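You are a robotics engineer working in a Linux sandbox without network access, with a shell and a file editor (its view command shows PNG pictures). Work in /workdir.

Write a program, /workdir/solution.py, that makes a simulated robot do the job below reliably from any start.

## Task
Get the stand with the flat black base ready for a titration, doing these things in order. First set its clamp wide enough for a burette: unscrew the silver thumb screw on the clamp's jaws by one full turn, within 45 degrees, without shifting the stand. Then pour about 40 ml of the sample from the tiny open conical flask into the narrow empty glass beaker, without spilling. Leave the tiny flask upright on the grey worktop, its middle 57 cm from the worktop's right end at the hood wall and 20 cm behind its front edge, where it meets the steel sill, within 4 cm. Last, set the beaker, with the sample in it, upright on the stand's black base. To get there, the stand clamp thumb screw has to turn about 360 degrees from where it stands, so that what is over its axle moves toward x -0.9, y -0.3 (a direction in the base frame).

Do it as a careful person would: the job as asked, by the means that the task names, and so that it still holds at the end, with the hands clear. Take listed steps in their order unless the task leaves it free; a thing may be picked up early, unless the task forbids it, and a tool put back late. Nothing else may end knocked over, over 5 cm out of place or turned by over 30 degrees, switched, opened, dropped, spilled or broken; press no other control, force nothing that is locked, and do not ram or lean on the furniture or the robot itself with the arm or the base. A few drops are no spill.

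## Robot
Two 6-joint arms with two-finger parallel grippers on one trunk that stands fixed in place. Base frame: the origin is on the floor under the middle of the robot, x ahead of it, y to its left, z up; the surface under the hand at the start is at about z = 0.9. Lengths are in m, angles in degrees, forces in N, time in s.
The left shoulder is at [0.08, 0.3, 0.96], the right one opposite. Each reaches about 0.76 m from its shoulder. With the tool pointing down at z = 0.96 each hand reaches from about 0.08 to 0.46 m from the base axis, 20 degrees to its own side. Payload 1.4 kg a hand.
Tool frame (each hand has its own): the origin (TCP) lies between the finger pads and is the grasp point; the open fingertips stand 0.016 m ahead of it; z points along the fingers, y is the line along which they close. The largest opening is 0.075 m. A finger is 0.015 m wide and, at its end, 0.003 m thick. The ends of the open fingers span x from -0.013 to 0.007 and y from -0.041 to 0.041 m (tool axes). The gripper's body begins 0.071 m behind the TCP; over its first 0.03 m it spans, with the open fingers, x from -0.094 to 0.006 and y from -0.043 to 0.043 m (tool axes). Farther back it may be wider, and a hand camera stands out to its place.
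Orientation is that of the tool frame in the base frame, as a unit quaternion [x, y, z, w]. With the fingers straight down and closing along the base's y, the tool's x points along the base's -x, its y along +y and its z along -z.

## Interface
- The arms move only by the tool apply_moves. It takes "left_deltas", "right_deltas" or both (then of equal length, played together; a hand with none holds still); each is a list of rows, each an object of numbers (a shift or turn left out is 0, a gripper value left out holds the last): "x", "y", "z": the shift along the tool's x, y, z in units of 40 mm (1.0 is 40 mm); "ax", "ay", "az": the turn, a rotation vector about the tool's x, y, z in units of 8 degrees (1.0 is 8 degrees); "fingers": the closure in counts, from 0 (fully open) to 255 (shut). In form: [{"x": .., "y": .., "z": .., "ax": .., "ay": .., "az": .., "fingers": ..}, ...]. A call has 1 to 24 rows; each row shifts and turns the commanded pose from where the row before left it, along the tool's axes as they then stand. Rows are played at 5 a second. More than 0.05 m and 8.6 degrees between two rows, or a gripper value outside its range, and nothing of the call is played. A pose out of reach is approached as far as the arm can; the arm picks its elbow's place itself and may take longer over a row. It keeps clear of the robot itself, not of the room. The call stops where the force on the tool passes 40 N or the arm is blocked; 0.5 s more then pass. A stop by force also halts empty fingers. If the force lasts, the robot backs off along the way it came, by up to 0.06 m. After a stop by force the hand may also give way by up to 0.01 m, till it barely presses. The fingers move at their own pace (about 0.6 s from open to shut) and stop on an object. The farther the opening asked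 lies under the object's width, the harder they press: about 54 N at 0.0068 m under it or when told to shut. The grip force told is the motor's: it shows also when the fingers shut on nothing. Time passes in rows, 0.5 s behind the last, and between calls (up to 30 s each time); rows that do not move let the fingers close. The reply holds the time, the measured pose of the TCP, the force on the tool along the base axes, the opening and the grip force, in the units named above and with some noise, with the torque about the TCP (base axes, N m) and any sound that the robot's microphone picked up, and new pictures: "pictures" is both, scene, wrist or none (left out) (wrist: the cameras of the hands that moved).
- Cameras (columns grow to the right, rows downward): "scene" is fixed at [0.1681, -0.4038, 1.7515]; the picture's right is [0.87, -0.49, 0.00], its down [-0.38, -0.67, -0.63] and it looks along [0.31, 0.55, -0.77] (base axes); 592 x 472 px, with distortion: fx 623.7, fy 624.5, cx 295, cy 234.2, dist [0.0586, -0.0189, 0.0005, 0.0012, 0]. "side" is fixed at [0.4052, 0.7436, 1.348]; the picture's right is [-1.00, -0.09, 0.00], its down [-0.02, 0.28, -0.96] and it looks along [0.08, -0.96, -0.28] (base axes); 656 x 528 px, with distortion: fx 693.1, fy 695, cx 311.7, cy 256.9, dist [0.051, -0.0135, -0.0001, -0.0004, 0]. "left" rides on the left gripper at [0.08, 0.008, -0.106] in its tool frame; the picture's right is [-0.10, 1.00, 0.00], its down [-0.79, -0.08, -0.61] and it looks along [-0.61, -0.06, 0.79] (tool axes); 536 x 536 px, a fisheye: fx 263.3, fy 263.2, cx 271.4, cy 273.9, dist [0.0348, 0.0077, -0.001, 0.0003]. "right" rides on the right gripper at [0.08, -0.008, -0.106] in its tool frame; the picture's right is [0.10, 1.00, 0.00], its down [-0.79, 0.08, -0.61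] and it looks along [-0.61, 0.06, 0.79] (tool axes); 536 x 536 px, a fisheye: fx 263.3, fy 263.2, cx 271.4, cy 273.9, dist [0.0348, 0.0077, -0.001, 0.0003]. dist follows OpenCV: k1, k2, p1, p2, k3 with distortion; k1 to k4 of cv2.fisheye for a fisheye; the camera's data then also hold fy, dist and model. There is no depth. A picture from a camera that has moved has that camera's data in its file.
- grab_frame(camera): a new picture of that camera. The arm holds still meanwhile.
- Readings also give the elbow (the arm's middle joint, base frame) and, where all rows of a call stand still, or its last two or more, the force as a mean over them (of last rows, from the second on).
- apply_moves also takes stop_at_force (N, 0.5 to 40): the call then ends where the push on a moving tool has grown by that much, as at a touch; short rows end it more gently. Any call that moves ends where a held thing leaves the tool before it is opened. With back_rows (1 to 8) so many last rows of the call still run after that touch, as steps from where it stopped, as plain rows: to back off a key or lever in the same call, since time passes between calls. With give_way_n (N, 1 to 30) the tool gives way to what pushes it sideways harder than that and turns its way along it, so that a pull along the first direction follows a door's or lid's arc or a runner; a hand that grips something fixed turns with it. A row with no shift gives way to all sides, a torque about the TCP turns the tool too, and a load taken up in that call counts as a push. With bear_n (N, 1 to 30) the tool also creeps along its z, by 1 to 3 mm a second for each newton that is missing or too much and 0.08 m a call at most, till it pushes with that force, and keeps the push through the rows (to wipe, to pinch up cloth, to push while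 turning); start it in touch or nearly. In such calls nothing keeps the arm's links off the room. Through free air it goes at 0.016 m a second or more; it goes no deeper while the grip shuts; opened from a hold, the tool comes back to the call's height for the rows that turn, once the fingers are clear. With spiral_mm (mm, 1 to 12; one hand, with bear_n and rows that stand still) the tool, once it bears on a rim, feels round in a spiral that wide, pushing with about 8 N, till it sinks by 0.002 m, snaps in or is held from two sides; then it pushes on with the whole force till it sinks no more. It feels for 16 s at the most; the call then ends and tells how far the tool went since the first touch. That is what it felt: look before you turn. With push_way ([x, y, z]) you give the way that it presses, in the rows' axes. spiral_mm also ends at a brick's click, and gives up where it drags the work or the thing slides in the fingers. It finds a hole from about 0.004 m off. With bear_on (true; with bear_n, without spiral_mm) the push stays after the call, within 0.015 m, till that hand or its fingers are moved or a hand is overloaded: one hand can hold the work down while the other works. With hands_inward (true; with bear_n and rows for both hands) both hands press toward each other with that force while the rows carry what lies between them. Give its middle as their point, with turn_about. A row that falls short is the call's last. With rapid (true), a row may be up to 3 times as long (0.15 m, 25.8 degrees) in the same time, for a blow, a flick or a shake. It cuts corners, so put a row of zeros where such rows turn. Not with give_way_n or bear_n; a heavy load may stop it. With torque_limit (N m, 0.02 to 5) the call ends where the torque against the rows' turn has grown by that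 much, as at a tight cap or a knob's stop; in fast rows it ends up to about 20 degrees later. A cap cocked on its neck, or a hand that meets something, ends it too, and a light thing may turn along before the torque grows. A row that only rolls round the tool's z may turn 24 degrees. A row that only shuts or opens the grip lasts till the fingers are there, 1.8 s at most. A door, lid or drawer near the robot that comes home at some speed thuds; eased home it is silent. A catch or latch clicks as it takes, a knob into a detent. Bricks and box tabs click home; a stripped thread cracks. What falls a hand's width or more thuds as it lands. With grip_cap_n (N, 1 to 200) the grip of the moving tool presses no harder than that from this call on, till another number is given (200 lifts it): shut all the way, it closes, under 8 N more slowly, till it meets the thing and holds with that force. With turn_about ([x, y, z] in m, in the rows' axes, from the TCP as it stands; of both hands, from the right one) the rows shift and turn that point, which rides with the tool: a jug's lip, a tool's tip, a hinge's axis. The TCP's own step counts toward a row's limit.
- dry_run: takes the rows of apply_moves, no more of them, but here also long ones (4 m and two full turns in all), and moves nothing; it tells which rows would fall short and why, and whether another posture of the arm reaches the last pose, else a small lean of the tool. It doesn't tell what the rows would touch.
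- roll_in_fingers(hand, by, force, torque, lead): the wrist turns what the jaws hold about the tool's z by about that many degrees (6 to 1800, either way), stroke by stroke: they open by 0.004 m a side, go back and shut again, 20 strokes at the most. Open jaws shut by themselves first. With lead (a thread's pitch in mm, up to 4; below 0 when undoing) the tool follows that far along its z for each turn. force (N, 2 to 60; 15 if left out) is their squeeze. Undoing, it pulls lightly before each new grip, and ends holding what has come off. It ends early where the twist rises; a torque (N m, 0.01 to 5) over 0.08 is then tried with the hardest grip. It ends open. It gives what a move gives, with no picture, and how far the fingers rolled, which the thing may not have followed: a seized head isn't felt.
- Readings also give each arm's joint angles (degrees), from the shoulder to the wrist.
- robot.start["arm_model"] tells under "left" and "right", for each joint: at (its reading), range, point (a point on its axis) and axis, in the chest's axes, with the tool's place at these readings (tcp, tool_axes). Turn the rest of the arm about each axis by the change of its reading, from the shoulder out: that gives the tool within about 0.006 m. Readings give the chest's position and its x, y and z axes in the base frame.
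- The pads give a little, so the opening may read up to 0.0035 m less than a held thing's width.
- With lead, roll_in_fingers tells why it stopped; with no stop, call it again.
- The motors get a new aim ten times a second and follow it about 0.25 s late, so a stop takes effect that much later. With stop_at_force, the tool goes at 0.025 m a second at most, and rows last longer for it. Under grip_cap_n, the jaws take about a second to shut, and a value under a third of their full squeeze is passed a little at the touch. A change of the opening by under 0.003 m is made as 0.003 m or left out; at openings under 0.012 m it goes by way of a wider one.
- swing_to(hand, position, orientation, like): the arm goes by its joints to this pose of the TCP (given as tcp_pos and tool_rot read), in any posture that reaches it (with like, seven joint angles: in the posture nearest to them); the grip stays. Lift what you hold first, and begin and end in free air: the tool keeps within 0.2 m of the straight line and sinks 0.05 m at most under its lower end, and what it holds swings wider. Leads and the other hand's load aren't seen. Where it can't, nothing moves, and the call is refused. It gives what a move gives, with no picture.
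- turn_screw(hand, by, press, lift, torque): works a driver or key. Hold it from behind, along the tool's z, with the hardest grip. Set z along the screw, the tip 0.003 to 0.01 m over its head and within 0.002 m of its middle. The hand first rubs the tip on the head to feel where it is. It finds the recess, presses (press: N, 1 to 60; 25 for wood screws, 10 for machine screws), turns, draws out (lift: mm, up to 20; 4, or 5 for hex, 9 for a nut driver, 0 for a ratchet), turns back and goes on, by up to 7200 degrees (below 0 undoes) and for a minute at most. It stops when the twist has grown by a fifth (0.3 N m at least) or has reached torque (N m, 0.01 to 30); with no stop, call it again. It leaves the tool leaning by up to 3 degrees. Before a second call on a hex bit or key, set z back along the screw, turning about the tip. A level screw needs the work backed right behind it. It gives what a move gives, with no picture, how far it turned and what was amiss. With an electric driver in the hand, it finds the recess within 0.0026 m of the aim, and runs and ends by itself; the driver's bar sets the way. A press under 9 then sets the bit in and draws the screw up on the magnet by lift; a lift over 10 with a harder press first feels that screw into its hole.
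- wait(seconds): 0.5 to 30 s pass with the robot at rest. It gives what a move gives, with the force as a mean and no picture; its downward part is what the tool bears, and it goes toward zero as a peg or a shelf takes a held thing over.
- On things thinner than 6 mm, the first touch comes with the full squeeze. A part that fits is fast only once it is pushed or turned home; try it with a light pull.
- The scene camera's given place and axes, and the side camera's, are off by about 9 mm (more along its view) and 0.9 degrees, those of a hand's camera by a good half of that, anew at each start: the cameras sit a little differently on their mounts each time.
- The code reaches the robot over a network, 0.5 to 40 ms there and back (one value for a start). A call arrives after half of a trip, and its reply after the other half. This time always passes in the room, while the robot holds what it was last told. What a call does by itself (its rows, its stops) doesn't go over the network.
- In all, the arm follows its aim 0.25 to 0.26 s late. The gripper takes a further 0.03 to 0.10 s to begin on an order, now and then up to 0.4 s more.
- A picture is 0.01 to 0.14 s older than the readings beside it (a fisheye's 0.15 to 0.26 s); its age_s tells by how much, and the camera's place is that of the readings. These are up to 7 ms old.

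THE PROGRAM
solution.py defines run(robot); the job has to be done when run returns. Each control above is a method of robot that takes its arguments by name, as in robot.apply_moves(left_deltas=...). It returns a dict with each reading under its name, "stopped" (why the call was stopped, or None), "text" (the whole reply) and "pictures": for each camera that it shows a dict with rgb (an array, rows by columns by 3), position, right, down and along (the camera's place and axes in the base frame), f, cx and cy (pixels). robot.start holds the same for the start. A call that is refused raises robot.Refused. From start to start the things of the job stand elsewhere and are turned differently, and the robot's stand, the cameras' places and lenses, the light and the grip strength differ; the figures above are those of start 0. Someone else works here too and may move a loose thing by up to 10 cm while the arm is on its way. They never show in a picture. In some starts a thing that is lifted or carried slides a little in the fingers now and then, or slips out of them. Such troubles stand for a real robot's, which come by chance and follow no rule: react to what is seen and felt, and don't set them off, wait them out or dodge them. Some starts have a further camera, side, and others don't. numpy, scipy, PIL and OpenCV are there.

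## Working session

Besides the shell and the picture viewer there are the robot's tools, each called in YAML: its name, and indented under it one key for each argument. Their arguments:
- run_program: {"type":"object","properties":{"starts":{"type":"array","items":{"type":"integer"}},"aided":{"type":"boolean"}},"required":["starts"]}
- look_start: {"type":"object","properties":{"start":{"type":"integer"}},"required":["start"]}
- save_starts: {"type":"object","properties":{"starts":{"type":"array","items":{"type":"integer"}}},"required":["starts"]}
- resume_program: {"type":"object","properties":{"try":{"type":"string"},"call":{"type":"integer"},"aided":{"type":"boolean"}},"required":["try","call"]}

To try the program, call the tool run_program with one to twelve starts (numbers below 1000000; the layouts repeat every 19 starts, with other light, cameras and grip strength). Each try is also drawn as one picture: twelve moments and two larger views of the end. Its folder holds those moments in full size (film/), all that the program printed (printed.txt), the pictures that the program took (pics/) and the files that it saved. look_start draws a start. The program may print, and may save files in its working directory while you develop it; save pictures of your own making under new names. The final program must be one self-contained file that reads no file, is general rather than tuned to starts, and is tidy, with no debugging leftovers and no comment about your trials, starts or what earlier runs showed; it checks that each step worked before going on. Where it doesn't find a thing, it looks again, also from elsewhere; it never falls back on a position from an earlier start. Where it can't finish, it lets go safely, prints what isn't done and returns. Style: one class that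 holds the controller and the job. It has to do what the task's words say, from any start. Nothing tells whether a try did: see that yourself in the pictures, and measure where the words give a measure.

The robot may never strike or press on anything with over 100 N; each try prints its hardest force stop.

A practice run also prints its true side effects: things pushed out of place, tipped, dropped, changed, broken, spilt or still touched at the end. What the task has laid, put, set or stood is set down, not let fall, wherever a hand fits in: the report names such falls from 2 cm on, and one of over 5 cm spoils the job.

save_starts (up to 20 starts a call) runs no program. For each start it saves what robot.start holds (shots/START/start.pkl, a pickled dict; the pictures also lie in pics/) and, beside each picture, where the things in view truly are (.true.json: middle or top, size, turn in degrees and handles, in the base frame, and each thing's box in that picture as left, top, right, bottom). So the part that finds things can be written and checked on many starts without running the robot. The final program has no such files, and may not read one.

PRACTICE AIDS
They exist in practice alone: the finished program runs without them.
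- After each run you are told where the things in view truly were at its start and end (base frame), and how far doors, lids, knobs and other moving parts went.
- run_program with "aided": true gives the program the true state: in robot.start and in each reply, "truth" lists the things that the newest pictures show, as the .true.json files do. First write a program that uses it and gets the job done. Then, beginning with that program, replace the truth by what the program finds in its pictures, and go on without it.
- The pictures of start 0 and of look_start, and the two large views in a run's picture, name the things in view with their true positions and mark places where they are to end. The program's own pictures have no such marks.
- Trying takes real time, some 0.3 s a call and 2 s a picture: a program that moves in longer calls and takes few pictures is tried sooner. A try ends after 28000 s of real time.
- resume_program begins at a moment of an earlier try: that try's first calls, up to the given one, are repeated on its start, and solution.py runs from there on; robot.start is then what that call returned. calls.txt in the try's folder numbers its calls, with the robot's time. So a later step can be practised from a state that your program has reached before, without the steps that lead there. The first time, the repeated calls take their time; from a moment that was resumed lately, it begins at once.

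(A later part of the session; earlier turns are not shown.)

run_program:
  starts: [118,122,116,115,125,114]
  aided: true

```text
start 118: the program ran to its end; ended at 269 s after 169 calls; force stops 0; side effects: none; picture: runs/022_start118/film.png
truly, at the start (base frame, m): stand clamp thumb screw middle [0.557, -0.192, 1.11], turned to 0.0 degrees (shut 0.0, open 720.0); tiny conical flask middle [0.481, 0.051, 0.953], turned -65.0 degrees; narrow beaker middle [0.474, -0.044, 0.941], turned -76.0 degrees; hood worktop middle [0.725, 0.805, 0.885], turned -90.0 degrees; retort stand base top [0.517, -0.187, 0.919], turned -90.0 degrees; heat knob middle [0.429, 0.235, 0.966], turned to 0.0 degrees (shut 0.0, open 270.0); pump plug middle [0.291, -0.605, 0.985], turned -117.0 degrees; cold water valve middle [0.28, -0.601, 1.135], turned to 180.0 degrees (shut 0.0, open 180.0); stir knob middle [0.429, 0.14, 0.966], turned to 90.0 degrees (shut 0.0, open 270.0); air valve middle [0.28, -0.601, 1.209], turned to -0.0 degrees (shut 0.0, open 180.0); pliers handle middle [0.457, -0.468, 0.907], turned to -0.0 degrees (shut 0.0, open 24.0); spare hose middle [0.427, -0.36, 0.892]; hotplate stirrer middle [0.513, 0.188, 1.15], turned -90.0 degrees; pliers middle [0.471, -0.441, 0.907], turned 173.0 degrees; large flask middle [0.548, 0.19, 1.101], turned -104.0 degrees; nitrogen valve middle [0.28, -0.601, 1.279], turned to -0.0 degrees (shut 0.0, open 180.0)
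truly, at the end (base frame, m): stand clamp thumb screw middle [0.557, -0.192, 1.11], turned to 353.6 degrees (shut 0.0, open 720.0); tiny conical flask middle [0.481, 0.051, 0.953], turned -65.0 degrees; narrow beaker middle [0.474, -0.044, 0.941], turned -76.0 degrees; hood worktop middle [0.725, 0.805, 0.885], turned -90.0 degrees; retort stand base top [0.517, -0.187, 0.919], turned -90.0 degrees; heat knob middle [0.429, 0.235, 0.966], turned to 0.0 degrees (shut 0.0, open 270.0); stir knob middle [0.429, 0.14, 0.966], turned to 90.0 degrees (shut 0.0, open 270.0); spare hose middle [0.427, -0.36, 0.892]; stand clamp jaw middle [0.527, -0.175, 1.109], turned to 0.1 degrees (shut 0.0, open 55.0); cold water valve middle [0.28, -0.601, 1.135], turned to 180.0 degrees (shut 0.0, open 180.0); air valve middle [0.28, -0.601, 1.209], turned to -0.0 degrees (shut 0.0, open 180.0); large flask middle [0.548, 0.19, 1.101], turned -104.0 degrees; thermometer middle [0.548, 0.186, 1.166], turned -135.0 degrees; pliers middle [0.471, -0.441, 0.907], turned 173.0 degrees; pump plug middle [0.291, -0.605, 0.985], turned -117.0 degrees; nitrogen valve middle [0.28, -0.601, 1.279], turned to -0.0 degrees (shut 0.0, open 180.0)
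truly, parts that move: stand clamp thumb screw turns from 0 (shut) to 720 (open) degrees: 0 at the start, 0 to 353.6 on the way, 353.6 at the end; heat knob turns from 0 (shut) to 270 (open) degrees: 0 at the start, 0 to 0 on the way, 0 at the end; cold water valve turns from 0 (shut) to 180 (open) degrees: 180 at the start, 180 to 180 on the way, 180 at the end; stir knob turns from 0 (shut) to 270 (open) degrees: 90 at the start, 90 to 90 on the way, 90 at the end; air valve turns from 0 (shut) to 180 (open) degrees: -0 at the start, -0 to -0 on the way, -0 at the end; pliers handle turns from 0 (shut) to 24 (open) degrees: -0 at the start, -0 to -0 on the way, -0 at the end; nitrogen valve turns from 0 (shut) to 180 (open) degrees: -0 at the start, -0 to -0 on the way, -0 at the end; stand clamp jaw turns from 0 (shut) to 55 (open) degrees: 0.1 at the start, 0.1 to 0.1 on the way, 0.1 at the end
Not done: pouring the sample, placing the flask, placing the beaker.

start 122: the program ran to its end; ended at 242 s after 151 calls; force stops 0; side effects: none; picture: runs/022_start122/film.png
truly, at the start (base frame, m): stand clamp thumb screw middle [0.557, -0.192, 1.11], turned to 0.0 degrees (shut 0.0, open 720.0); tiny conical flask middle [0.516, 0.061, 0.953], turned -80.0 degrees; narrow beaker middle [0.447, -0.043, 0.941], turned -61.0 degrees; hood worktop middle [0.725, 0.805, 0.885], turned -90.0 degrees; retort stand base top [0.517, -0.187, 0.919], turned -90.0 degrees; heat knob middle [0.429, 0.235, 0.966], turned to 0.0 degrees (shut 0.0, open 270.0); pump plug middle [0.291, -0.605, 0.985], turned -117.0 degrees; cold water valve middle [0.28, -0.601, 1.135], turned to 180.0 degrees (shut 0.0, open 180.0); stir knob middle [0.429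, 0.14, 0.966], turned to 90.0 degrees (shut 0.0, open 270.0); air valve middle [0.28, -0.601, 1.209], turned to -0.0 degrees (shut 0.0, open 180.0); pliers handle middle [0.457, -0.468, 0.907], turned to -0.0 degrees (shut 0.0, open 24.0); hotplate stirrer middle [0.513, 0.188, 1.15], turned -90.0 degrees; spare hose middle [0.427, -0.36, 0.892]; pliers middle [0.471, -0.441, 0.907], turned 173.0 degrees; large flask middle [0.548, 0.19, 1.101], turned -104.0 degrees; nitrogen valve middle [0.28, -0.601, 1.279], turned to -0.0 degrees (shut 0.0, open 180.0)
truly, at the end (base frame, m): stand clamp thumb screw middle [0.557, -0.192, 1.11], turned to 357.1 degrees (shut 0.0, open 720.0); tiny conical flask middle [0.516, 0.061, 0.953], turned -80.0 degrees; narrow beaker middle [0.447, -0.043, 0.941], turned -61.0 degrees; hood worktop middle [0.725, 0.805, 0.885], turned -90.0 degrees; retort stand base top [0.517, -0.187, 0.919], turned -90.0 degrees; heat knob middle [0.429, 0.235, 0.966], turned to 0.0 degrees (shut 0.0, open 270.0); stir knob middle [0.429, 0.14, 0.966], turned to 90.0 degrees (shut 0.0, open 270.0); cold water valve middle [0.28, -0.601, 1.135], turned to 180.0 degrees (shut 0.0, open 180.0); spare hose middle [0.427, -0.36, 0.892]; air valve middle [0.28, -0.601, 1.209], turned to -0.0 degrees (shut 0.0, open 180.0); stand clamp jaw middle [0.527, -0.175, 1.109], turned to 0.1 degrees (shut 0.0, open 55.0); large flask middle [0.548, 0.19, 1.101], turned -104.0 degrees; thermometer middle [0.548, 0.186, 1.166], turned -135.0 degrees; nitrogen valve middle [0.28, -0.601, 1.279], turned to -0.0 degrees (shut 0.0, open 180.0); pump plug middle [0.291, -0.605, 0.985], turned -117.0 degrees; hotplate stirrer middle [0.513, 0.188, 1.15], turned -90.0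 degrees
truly, parts that move: stand clamp thumb screw turns from 0 (shut) to 720 (open) degrees: 0 at the start, 0 to 357.1 on the way, 357.1 at the end; heat knob turns from 0 (shut) to 270 (open) degrees: 0 at the start, 0 to 0 on the way, 0 at the end; cold water valve turns from 0 (shut) to 180 (open) degrees: 180 at the start, 180 to 180 on the way, 180 at the end; stir knob turns from 0 (shut) to 270 (open) degrees: 90 at the start, 90 to 90 on the way, 90 at the end; air valve turns from 0 (shut) to 180 (open) degrees: -0 at the start, -0 to -0 on the way, -0 at the end; pliers handle turns from 0 (shut) to 24 (open) degrees: -0 at the start, -0 to -0 on the way, -0 at the end; nitrogen valve turns from 0 (shut) to 180 (open) degrees: -0 at the start, -0 to -0 on the way, -0 at the end; hotplate power switch turns from -11 (shut) to 11 (open) degrees: 11 at the start, 11 to 11 on the way, 11 at the end
Not done: pouring the sample, placing the flask, placing the beaker.

start 116: the program ran to its end; ended at 241 s after 151 calls; force stops 0; side effects: none; picture: runs/022_start116/film.png
truly, at the start (base frame, m): stand clamp thumb screw middle [0.607, -0.042, 1.11], turned to 0.0 degrees (shut 0.0, open 720.0); tiny conical flask middle [0.514, 0.205, 0.953], turned 108.0 degrees; narrow beaker middle [0.478, 0.106, 0.941], turned -178.0 degrees; hood worktop middle [0.775, 0.955, 0.885], turned -90.0 degrees; retort stand base top [0.567, -0.037, 0.919], turned -90.0 degrees; pump plug middle [0.341, -0.455, 0.985], turned -117.0 degrees; stir knob middle [0.479, 0.29, 0.966], turned to 90.0 degrees (shut 0.0, open 270.0); spare hose middle [0.477, -0.21, 0.892]; pliers handle middle [0.507, -0.318, 0.907], turned to -0.0 degrees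 (shut 0.0, open 24.0); pliers middle [0.521, -0.291, 0.907], turned 173.0 degrees; heat knob middle [0.479, 0.385, 0.966], turned to 0.0 degrees (shut 0.0, open 270.0); white wipe middle [0.542, -0.386, 0.901], its own corners [[0.486, -0.359, 0.901], [0.489, -0.359, 0.902], [0.598, -0.362, 0.902], [0.595, -0.362, 0.901]], 55% lying open; hotplate stirrer middle [0.563, 0.338, 1.15], turned -90.0 degrees; cold water valve middle [0.33, -0.451, 1.135], turned to 180.0 degrees (shut 0.0, open 180.0); vacuum hose middle [0.366, -0.531, 0.707]; filter flask middle [0.63, -0.271, 0.975], turned -90.0 degrees
truly, at the end (base frame, m): stand clamp thumb screw middle [0.607, -0.042, 1.11], turned to 361.9 degrees (shut 0.0, open 720.0); tiny conical flask middle [0.514, 0.205, 0.953], turned 108.0 degrees; narrow beaker middle [0.478, 0.106, 0.941], turned -178.0 degrees; hood worktop middle [0.775, 0.955, 0.885], turned -90.0 degrees; retort stand base top [0.567, -0.037, 0.919], turned -90.0 degrees; cold water valve middle [0.33, -0.451, 1.135], turned to 180.0 degrees (shut 0.0, open 180.0); air valve middle [0.33, -0.451, 1.209], turned to -0.0 degrees (shut 0.0, open 180.0); pump plug middle [0.341, -0.455, 0.985], turned -117.0 degrees; nitrogen valve middle [0.33, -0.451, 1.279], turned to -0.0 degrees (shut 0.0, open 180.0); stir knob middle [0.479, 0.29, 0.966], turned to 90.0 degrees (shut 0.0, open 270.0); heat knob middle [0.479, 0.385, 0.966], turned to 0.0 degrees (shut 0.0, open 270.0); spare hose middle [0.477, -0.21, 0.892]; pliers handle middle [0.507, -0.318, 0.907], turned to -0.0 degrees (shut 0.0, open 24.0); pliers middle [0.521, -0.291, 0.907], turned 173.0 degrees; second hood grey valve middle [0.346, -0.635, 1.108], turned to 0.0 degrees (shut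 0.0, open 180.0); second hood black valve middle [0.346, -0.635, 1.186], turned to 0.0 degrees (shut 0.0, open 180.0)
truly, parts that move: stand clamp thumb screw turns from 0 (shut) to 720 (open) degrees: 0 at the start, 0 to 361.9 on the way, 361.9 at the end; stir knob turns from 0 (shut) to 270 (open) degrees: 90 at the start, 90 to 90 on the way, 90 at the end; pliers handle turns from 0 (shut) to 24 (open) degrees: -0 at the start, -0 to -0 on the way, -0 at the end; heat knob turns from 0 (shut) to 270 (open) degrees: 0 at the start, 0 to 0 on the way, 0 at the end; cold water valve turns from 0 (shut) to 180 (open) degrees: 180 at the start, 180 to 180 on the way, 180 at the end; air valve turns from 0 (shut) to 180 (open) degrees: -0 at the start, -0 to -0 on the way, -0 at the end; nitrogen valve turns from 0 (shut) to 180 (open) degrees: -0 at the start, -0 to -0 on the way, -0 at the end; stand clamp jaw turns from 0 (shut) to 55 (open) degrees: 0.1 at the start, 0.1 to 0.1 on the way, 0.1 at the end
Not done: pouring the sample, placing the flask, placing the beaker.

start 115: the program ran to its end; ended at 237 s after 147 calls; force stops 0; side effects: none; picture: runs/022_start115/film.png
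truly, at the start (base frame, m): tiny conical flask middle [0.51, 0.1, 0.953], turned -90.0 degrees; narrow beaker middle [0.49, 0.012, 0.941], turned 2.0 degrees; hood worktop middle [0.775, 0.855, 0.885], turned -90.0 degrees; retort stand base top [0.567, -0.137, 0.919], turned -90.0 degrees; spare hose middle [0.477, -0.321, 0.891]; heat knob middle [0.479, 0.285, 0.966], turned to 0.0 degrees (shut 0.0, open 270.0); stir knob middle [0.479, 0.19, 0.966], turned to 90.0 degrees (shut 0.0, open 270.0); pliers middle [0.521, -0.391, 0.907], turned 173.0 degrees; pliers handle middle [0.507, -0.418, 0.907], turned to -0.0 degrees (shut 0.0, open 24.0); hotplate stirrer middle [0.563, 0.238, 1.15], turned -90.0 degrees; pump plug middle [0.341, -0.555, 0.985], turned -117.0 degrees; white wipe middle [0.542, -0.486, 0.901], its own corners [[0.486, -0.459, 0.901], [0.489, -0.459, 0.902], [0.598, -0.462, 0.902], [0.595, -0.462, 0.901]], 55% lying open; filter flask middle [0.63, -0.371, 0.975], turned -90.0 degrees; retort stand middle [0.579, -0.115, 1.21], turned -90.0 degrees; large flask middle [0.598, 0.24, 1.101], turned -104.0 degrees; cold water valve middle [0.33, -0.551, 1.135], turned to 180.0 degrees (shut 0.0, open 180.0)
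truly, at the end (base frame, m): tiny conical flask middle [0.51, 0.1, 0.953], turned -90.0 degrees; narrow beaker middle [0.49, 0.012, 0.941], turned 2.0 degrees; hood worktop middle [0.775, 0.855, 0.885], turned -90.0 degrees; retort stand base top [0.567, -0.137, 0.919], turned -90.0 degrees; cold water valve middle [0.33, -0.551, 1.135], turned to 180.0 degrees (shut 0.0, open 180.0); heat knob middle [0.479, 0.285, 0.966], turned to 0.0 degrees (shut 0.0, open 270.0); air valve middle [0.33, -0.551, 1.209], turned to -0.0 degrees (shut 0.0, open 180.0); stir knob middle [0.479, 0.19, 0.966], turned to 90.0 degrees (shut 0.0, open 270.0); nitrogen valve middle [0.33, -0.551, 1.279], turned to -0.0 degrees (shut 0.0, open 180.0); pump plug middle [0.341, -0.555, 0.985], turned -117.0 degrees; spare hose middle [0.477, -0.321, 0.891]; pliers middle [0.521, -0.391, 0.907], turned 173.0 degrees; large flask middle [0.598, 0.24, 1.101], turned -104.0 degrees; pliers handle middle [0.507, -0.418, 0.907], turned to -0.0 degrees (shut 0.0, open 24.0); thermometer middle [0.598, 0.236, 1.166], turned -135.0 degrees; stand clamp jaw middle [0.577, -0.124, 1.109], turned to 0.1 degrees (shut 0.0, open 55.0)
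truly, parts that move: heat knob turns from 0 (shut) to 270 (open) degrees: 0 at the start, 0 to 0 on the way, 0 at the end; stir knob turns from 0 (shut) to 270 (open) degrees: 90 at the start, 90 to 90 on the way, 90 at the end; pliers handle turns from 0 (shut) to 24 (open) degrees: -0 at the start, -0 to -0 on the way, -0 at the end; cold water valve turns from 0 (shut) to 180 (open) degrees: 180 at the start, 180 to 180 on the way, 180 at the end; air valve turns from 0 (shut) to 180 (open) degrees: -0 at the start, -0 to -0 on the way, -0 at the end; nitrogen valve turns from 0 (shut) to 180 (open) degrees: -0 at the start, -0 to -0 on the way, -0 at the end; stand clamp jaw turns from 0 (shut) to 55 (open) degrees: 0.1 at the start, 0.1 to 0.1 on the way, 0.1 at the end; hotplate power switch turns from -11 (shut) to 11 (open) degrees: 11 at the start, 11 to 11 on the way, 11 at the end
Not done: pouring the sample, placing the flask, placing the beaker.

start 125: the program ran to its end; ended at 241 s after 153 calls; force stops 0; side effects: none; picture: runs/022_start125/film.png
truly, at the start (base frame, m): stand clamp thumb screw middle [0.607, -0.092, 1.11], turned to 0.0 degrees (shut 0.0, open 720.0); tiny conical flask middle [0.534, 0.147, 0.953], turned 148.0 degrees; narrow beaker middle [0.48, 0.05, 0.941], turned -90.0 degrees; hood worktop middle [0.775, 0.905, 0.885], turned -90.0 degrees; retort stand base top [0.567, -0.087, 0.919], turned -90.0 degrees; spare hose middle [0.477, -0.26, 0.892]; stir knob middle [0.479, 0.24, 0.966], turned to 90.0 degrees (shut 0.0, open 270.0); pliers middle [0.521, -0.341, 0.907], turned 173.0 degrees; pliers handle middle [0.507, -0.368, 0.907], turned to -0.0 degrees (shut 0.0, open 24.0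); pump plug middle [0.341, -0.505, 0.985], turned -117.0 degrees; white wipe middle [0.542, -0.436, 0.901], its own corners [[0.486, -0.409, 0.901], [0.489, -0.409, 0.902], [0.598, -0.412, 0.902], [0.595, -0.412, 0.901]], 55% lying open; hotplate stirrer middle [0.563, 0.288, 1.15], turned -90.0 degrees; cold water valve middle [0.33, -0.501, 1.135], turned to 180.0 degrees (shut 0.0, open 180.0); filter flask middle [0.63, -0.321, 0.975], turned -90.0 degrees; vacuum hose middle [0.366, -0.581, 0.706]; large flask middle [0.598, 0.29, 1.101], turned -104.0 degrees
truly, at the end (base frame, m): stand clamp thumb screw middle [0.606, -0.093, 1.11], turned to 359.9 degrees (shut 0.0, open 720.0); tiny conical flask middle [0.534, 0.147, 0.953], turned 148.0 degrees; narrow beaker middle [0.48, 0.05, 0.941], turned -90.0 degrees; hood worktop middle [0.775, 0.905, 0.885], turned -90.0 degrees; retort stand base top [0.566, -0.088, 0.919], turned -90.0 degrees; cold water valve middle [0.33, -0.501, 1.135], turned to 180.0 degrees (shut 0.0, open 180.0); air valve middle [0.33, -0.501, 1.209], turned to -0.0 degrees (shut 0.0, open 180.0); pump plug middle [0.341, -0.505, 0.985], turned -117.0 degrees; nitrogen valve middle [0.33, -0.501, 1.279], turned to -0.0 degrees (shut 0.0, open 180.0); heat knob middle [0.479, 0.335, 0.966], turned to 0.0 degrees (shut 0.0, open 270.0); stir knob middle [0.479, 0.24, 0.966], turned to 90.0 degrees (shut 0.0, open 270.0); spare hose middle [0.477, -0.26, 0.892]; pliers middle [0.521, -0.341, 0.907], turned 173.0 degrees; pliers handle middle [0.507, -0.368, 0.907], turned to -0.0 degrees (shut 0.0, open 24.0); large flask middle [0.598, 0.29, 1.101], turned -104.0 degrees; thermometer middle [0.598, 0.286, 1.166], turned -135.0 degrees
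truly, parts that move: stand clamp thumb screw turns from 0 (shut) to 720 (open) degrees: 0 at the start, 0 to 359.9 on the way, 359.9 at the end; stir knob turns from 0 (shut) to 270 (open) degrees: 90 at the start, 90 to 90 on the way, 90 at the end; pliers handle turns from 0 (shut) to 24 (open) degrees: -0 at the start, -0 to -0 on the way, -0 at the end; cold water valve turns from 0 (shut) to 180 (open) degrees: 180 at the start, 180 to 180 on the way, 180 at the end; air valve turns from 0 (shut) to 180 (open) degrees: -0 at the start, -0 to -0 on the way, -0 at the end; nitrogen valve turns from 0 (shut) to 180 (open) degrees: -0 at the start, -0 to -0 on the way, -0 at the end; heat knob turns from 0 (shut) to 270 (open) degrees: 0 at the start, 0 to 0 on the way, 0 at the end; stand clamp jaw turns from 0 (shut) to 55 (open) degrees: 0.1 at the start, 0.1 to 0.1 on the way, 0.1 at the end
Not done: pouring the sample, placing the flask, placing the beaker.

start 114: the program ran to its end; ended at 236 s after 148 calls; force stops 0; side effects: none; picture: runs/022_start114/film.png
truly, at the start (base frame, m): stand clamp thumb screw middle [0.557, -0.092, 1.11], turned to 0.0 degrees (shut 0.0, open 720.0); tiny conical flask middle [0.46, 0.15, 0.953], turned -90.0 degrees; narrow beaker middle [0.447, 0.059, 0.941], turned -32.0 degrees; hood worktop middle [0.725, 0.905, 0.885], turned -90.0 degrees; retort stand base top [0.517, -0.087, 0.919], turned -90.0 degrees; heat knob middle [0.429, 0.335, 0.966], turned to 0.0 degrees (shut 0.0, open 270.0); pliers middle [0.471, -0.341, 0.907], turned 173.0 degrees; spare hose middle [0.427, -0.26, 0.892]; stir knob middle [0.429, 0.24, 0.966], turned to 90.0 degrees (shut 0.0, open 270.0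); pliers handle middle [0.457, -0.368, 0.907], turned to -0.0 degrees (shut 0.0, open 24.0); funnel adaptor middle [0.58, -0.329, 1.059], turned -90.0 degrees; filter flask middle [0.58, -0.321, 0.975], turned -90.0 degrees; funnel clamp middle [0.58, -0.366, 1.09], turned -90.0 degrees; white wipe middle [0.492, -0.436, 0.901], its own corners [[0.436, -0.409, 0.901], [0.439, -0.409, 0.902], [0.548, -0.412, 0.902], [0.545, -0.412, 0.901]], 55% lying open; filter funnel middle [0.58, -0.322, 1.167], turned -62.0 degrees; hotplate stirrer middle [0.513, 0.288, 1.15], turned -90.0 degrees
truly, at the end (base frame, m): stand clamp thumb screw middle [0.557, -0.092, 1.11], turned to 363.5 degrees (shut 0.0, open 720.0); tiny conical flask middle [0.46, 0.15, 0.953], turned -90.0 degrees; narrow beaker middle [0.447, 0.059, 0.941], turned -32.0 degrees; hood worktop middle [0.725, 0.905, 0.885], turned -90.0 degrees; retort stand base top [0.518, -0.087, 0.919], turned -90.0 degrees; cold water valve middle [0.28, -0.501, 1.135], turned to 180.0 degrees (shut 0.0, open 180.0); air valve middle [0.28, -0.501, 1.209], turned to -0.0 degrees (shut 0.0, open 180.0); heat knob middle [0.429, 0.335, 0.966], turned to 0.0 degrees (shut 0.0, open 270.0); stir knob middle [0.429, 0.24, 0.966], turned to 90.0 degrees (shut 0.0, open 270.0); nitrogen valve middle [0.28, -0.501, 1.279], turned to -0.0 degrees (shut 0.0, open 180.0); pump plug middle [0.291, -0.505, 0.985], turned -117.0 degrees; large flask middle [0.548, 0.29, 1.101], turned -104.0 degrees; spare hose middle [0.427, -0.26, 0.892]; thermometer middle [0.548, 0.286, 1.166], turned -135.0 degrees; pliers middle [0.471, -0.341, 0.907], turned 173.0 degrees; pliers handle middle [0.457, -0.368, 0.907], turned to -0.0 degrees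 (shut 0.0, open 24.0)
truly, parts that move: stand clamp thumb screw turns from 0 (shut) to 720 (open) degrees: 0 at the start, 0 to 363.5 on the way, 363.5 at the end; heat knob turns from 0 (shut) to 270 (open) degrees: 0 at the start, 0 to 0 on the way, 0 at the end; stir knob turns from 0 (shut) to 270 (open) degrees: 90 at the start, 90 to 90 on the way, 90 at the end; pliers handle turns from 0 (shut) to 24 (open) degrees: -0 at the start, -0 to -0 on the way, -0 at the end; cold water valve turns from 0 (shut) to 180 (open) degrees: 180 at the start, 180 to 180 on the way, 180 at the end; air valve turns from 0 (shut) to 180 (open) degrees: -0 at the start, -0 to -0 on the way, -0 at the end; stand clamp jaw turns from 0 (shut) to 55 (open) degrees: 0.1 at the start, 0.1 to 0.1 on the way, 0.1 at the end; hotplate power switch turns from -11 (shut) to 11 (open) degrees: 11 at the start, 11 to 11 on the way, 11 at the end
Not done: pouring the sample, placing the flask, placing the beaker.
```

```bash
cd /workdir/dev; python3 ss.py 022; grep -h "^wing" ../runs/022*/dbg.txt | awk '{printf "%.2f ",$2}'
```

```text
114 p41:4 >122:5 e4,-0,-2 =137/135/140 | p34:21 >81:21 e0,1,-0 =182/190/192 | p41:4 >121:5 e3,-0,-0 =316/315/320 | p34:21 >71:21 e1,1,-0 =352/360/363 | 
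      76: the held thing le Tmax 0.26
115 p41:4 >121:5 e3,-0,-0 =141/140/140 | p34:21 >80:21 e5,-0,0 =186/195/194 | p41:5 >122:5 e6,0,1 =322/320/320 | p34:21 >66:21 e1,0,-0 =352/360/361 | 
      75: the held thing le Tmax 0.48
116 p41:6 >122:7 e1,-1,-0 =142/140/141 | p34:21 >81:21 e-2,0,-1 =187/195/193 | p41:6 >122:6 e2,-0,-2 =322/320/321 | p34:21 >66:21 e-0,0,-0 =352/360/361 | 
      Tmax 0.24
118 p41:19 >84:4 e3,-0,-2 =104/105/104 | p85:5 >122:7 e2,-0,-1 =142/140/141 | p34:21 >77:21 e2,1,-1 =183/190/189 | p41:6 >122:6 e4,0,-2 =322/325/321 | p39:20 >66:20 e5,-0,1 =352/350/353 | 
      Tmax 0.19
122 p41:5 >122:6 e4,-0,-1 =142/140/141 | p34:21 >79:21 e4,-0,-1 =185/195/193 | p41:4 >121:6 e5,0,-0 =321/320/320 | p34:21 >66:21 e3,0,-2 =352/360/357 | 
      114: the held thing le Tmax 0.22
125 p41:5 >122:6 e6,-1,-1 =142/140/140 | p34:21 >81:21 e3,-0,-1 =187/200/197 | p41:4 >122:6 e5,0,-0 =322/320/320 | p34:21 >66:21 e2,-0,0 =352/360/359 | 
      MOVED118[-1 -1  0]@315.9 Tmax 0.21
0.66 0.62 0.72 0.67 0.69 0.67 0.66 0.70 0.65 0.71 0.66 0.67 0.69 0.63 0.66 0.60 0.72 0.54 0.57 0.59 0.49 0.64 0.63 0.65 0.63 0.60 0.61 0.65 0.65 0.64 0.62 
```

```bash
cd /workdir/dev; ls; cat b.sh; wc -l g.py k.py s.py c.py v.py h.py j.py harness.py m.py; cat m.py; cat harness.py
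```

```text
b.sh
base.py
bm.py
build.sh
c.py
cap.out
cap.py
capf.py
caps.py
dry.py
e1.py
e2.py
e3.py
e5.py
e6.py
e7.py
e8.py
e9.py
err1.py
err2.py
f1.py
f2.py
f3.py
fm.py
g.py
gauge.py
groups.pkl
h.py
harness.py
j.py
jr.py
k.py
ld.py
lib.py
m.py
m_look.py
map.pkl
mont.py
mounts.pkl
o2.txt
old
places.pkl
reach.py
rp.py
s.py
sfm.py
sfm1.pkl
sfm2.pkl
sfm2.py
sfm3.py
sm.py
ss.py
surr_008_start6.pkl
surr_012.pkl
surr_014.pkl
surr_016.pkl
sv.py
t10.py
t11.py
t12.py
t13.py
t14.py
t15.py
t16.py
t17.py
t18.py
t19.py
t20.py
t21.py
t22.py
t23.py
t24.py
t25.py
t26.py
t27.py
t28.py
t29.py
t30.py
t31.py
t32.py
t33.py
t34.py
t35.py
t36.py
t37.py
t38.py
t39.py
t40.py
t41.py
t42.py
t43.py
t44.py
t45.py
t46.py
t47.py
t48.py
t49.pkl
t49.py
t5.py
t50.py
t51.py
t52.pkl
t52.py
t53.py
t54.py
t55.py
t56.py
t57.py
t58.py
t59.py
t6.py
t60.py
t61.py
t62.py
t63.py
t64.py
t65.py
t66.py
t67.py
t68.py
t69.py
t7.py
t70.py
t71.py
t72.py
t73.py
t8.py
t9.py
tp.py
v.py
views.pkl
vw.py
wm.py
#!/bin/bash
cd /workdir/dev; ./build.sh g.py k.py s.py c.py v.py h.py j.py harness.py m.py
  144 g.py
  395 k.py
  131 s.py
  105 c.py
  125 v.py
  194 h.py
   84 j.py
   15 harness.py
   12 m.py
 1205 total
GLASS=False;TURN=360;STROKES=16
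def tr(j,name='stand clamp thumb screw'):
    for t in j.reading.get('truth') or []:
        if t['name']==name: return t
    return {}
def truly(j):
    return ' '.join('%s%s/%s/%s'%(n[0],t['centre'],t['tilt'],t['foot_top_z'][0]) for n in('tiny conical flask','narrow beaker') if (t:=tr(j,n)))
def dbg(j,tag,ang,err=None):
    p,R=j.pose('right'); P,_=j.stroke_pose(ang)
    say('  ',tag,round(ang),j.reading['t'],'w',j.reading['right_grip_width'],j.reading['right_grip_force'],'err',(((p-P)@R if err is None else err)*1000).round(1))
def run(robot):
    TitrationSetup(Rec(robot)).work()


import pickle as _pk, time as _tm
np.set_printoptions(precision=4,suppress=True,linewidth=200)
class Rec:
    def __init__(s,robot):
        s.r=robot; s.start=robot.start; s.Refused=robot.Refused; s.f=open('log.pkl','wb'); _pk.dump(robot.start,s.f); s.n=0
    def __getattr__(s,name):
        def f(**kw):
            r=getattr(s.r,name)(**kw); s.n+=1; _pk.dump((name,kw,r),s.f); s.f.flush(); return r
        return f
_dbg=[None]
def say(*a):
    if _dbg[0] is None: _dbg[0]=open('dbg.txt','w')
    print(*a,file=_dbg[0],flush=True)
```

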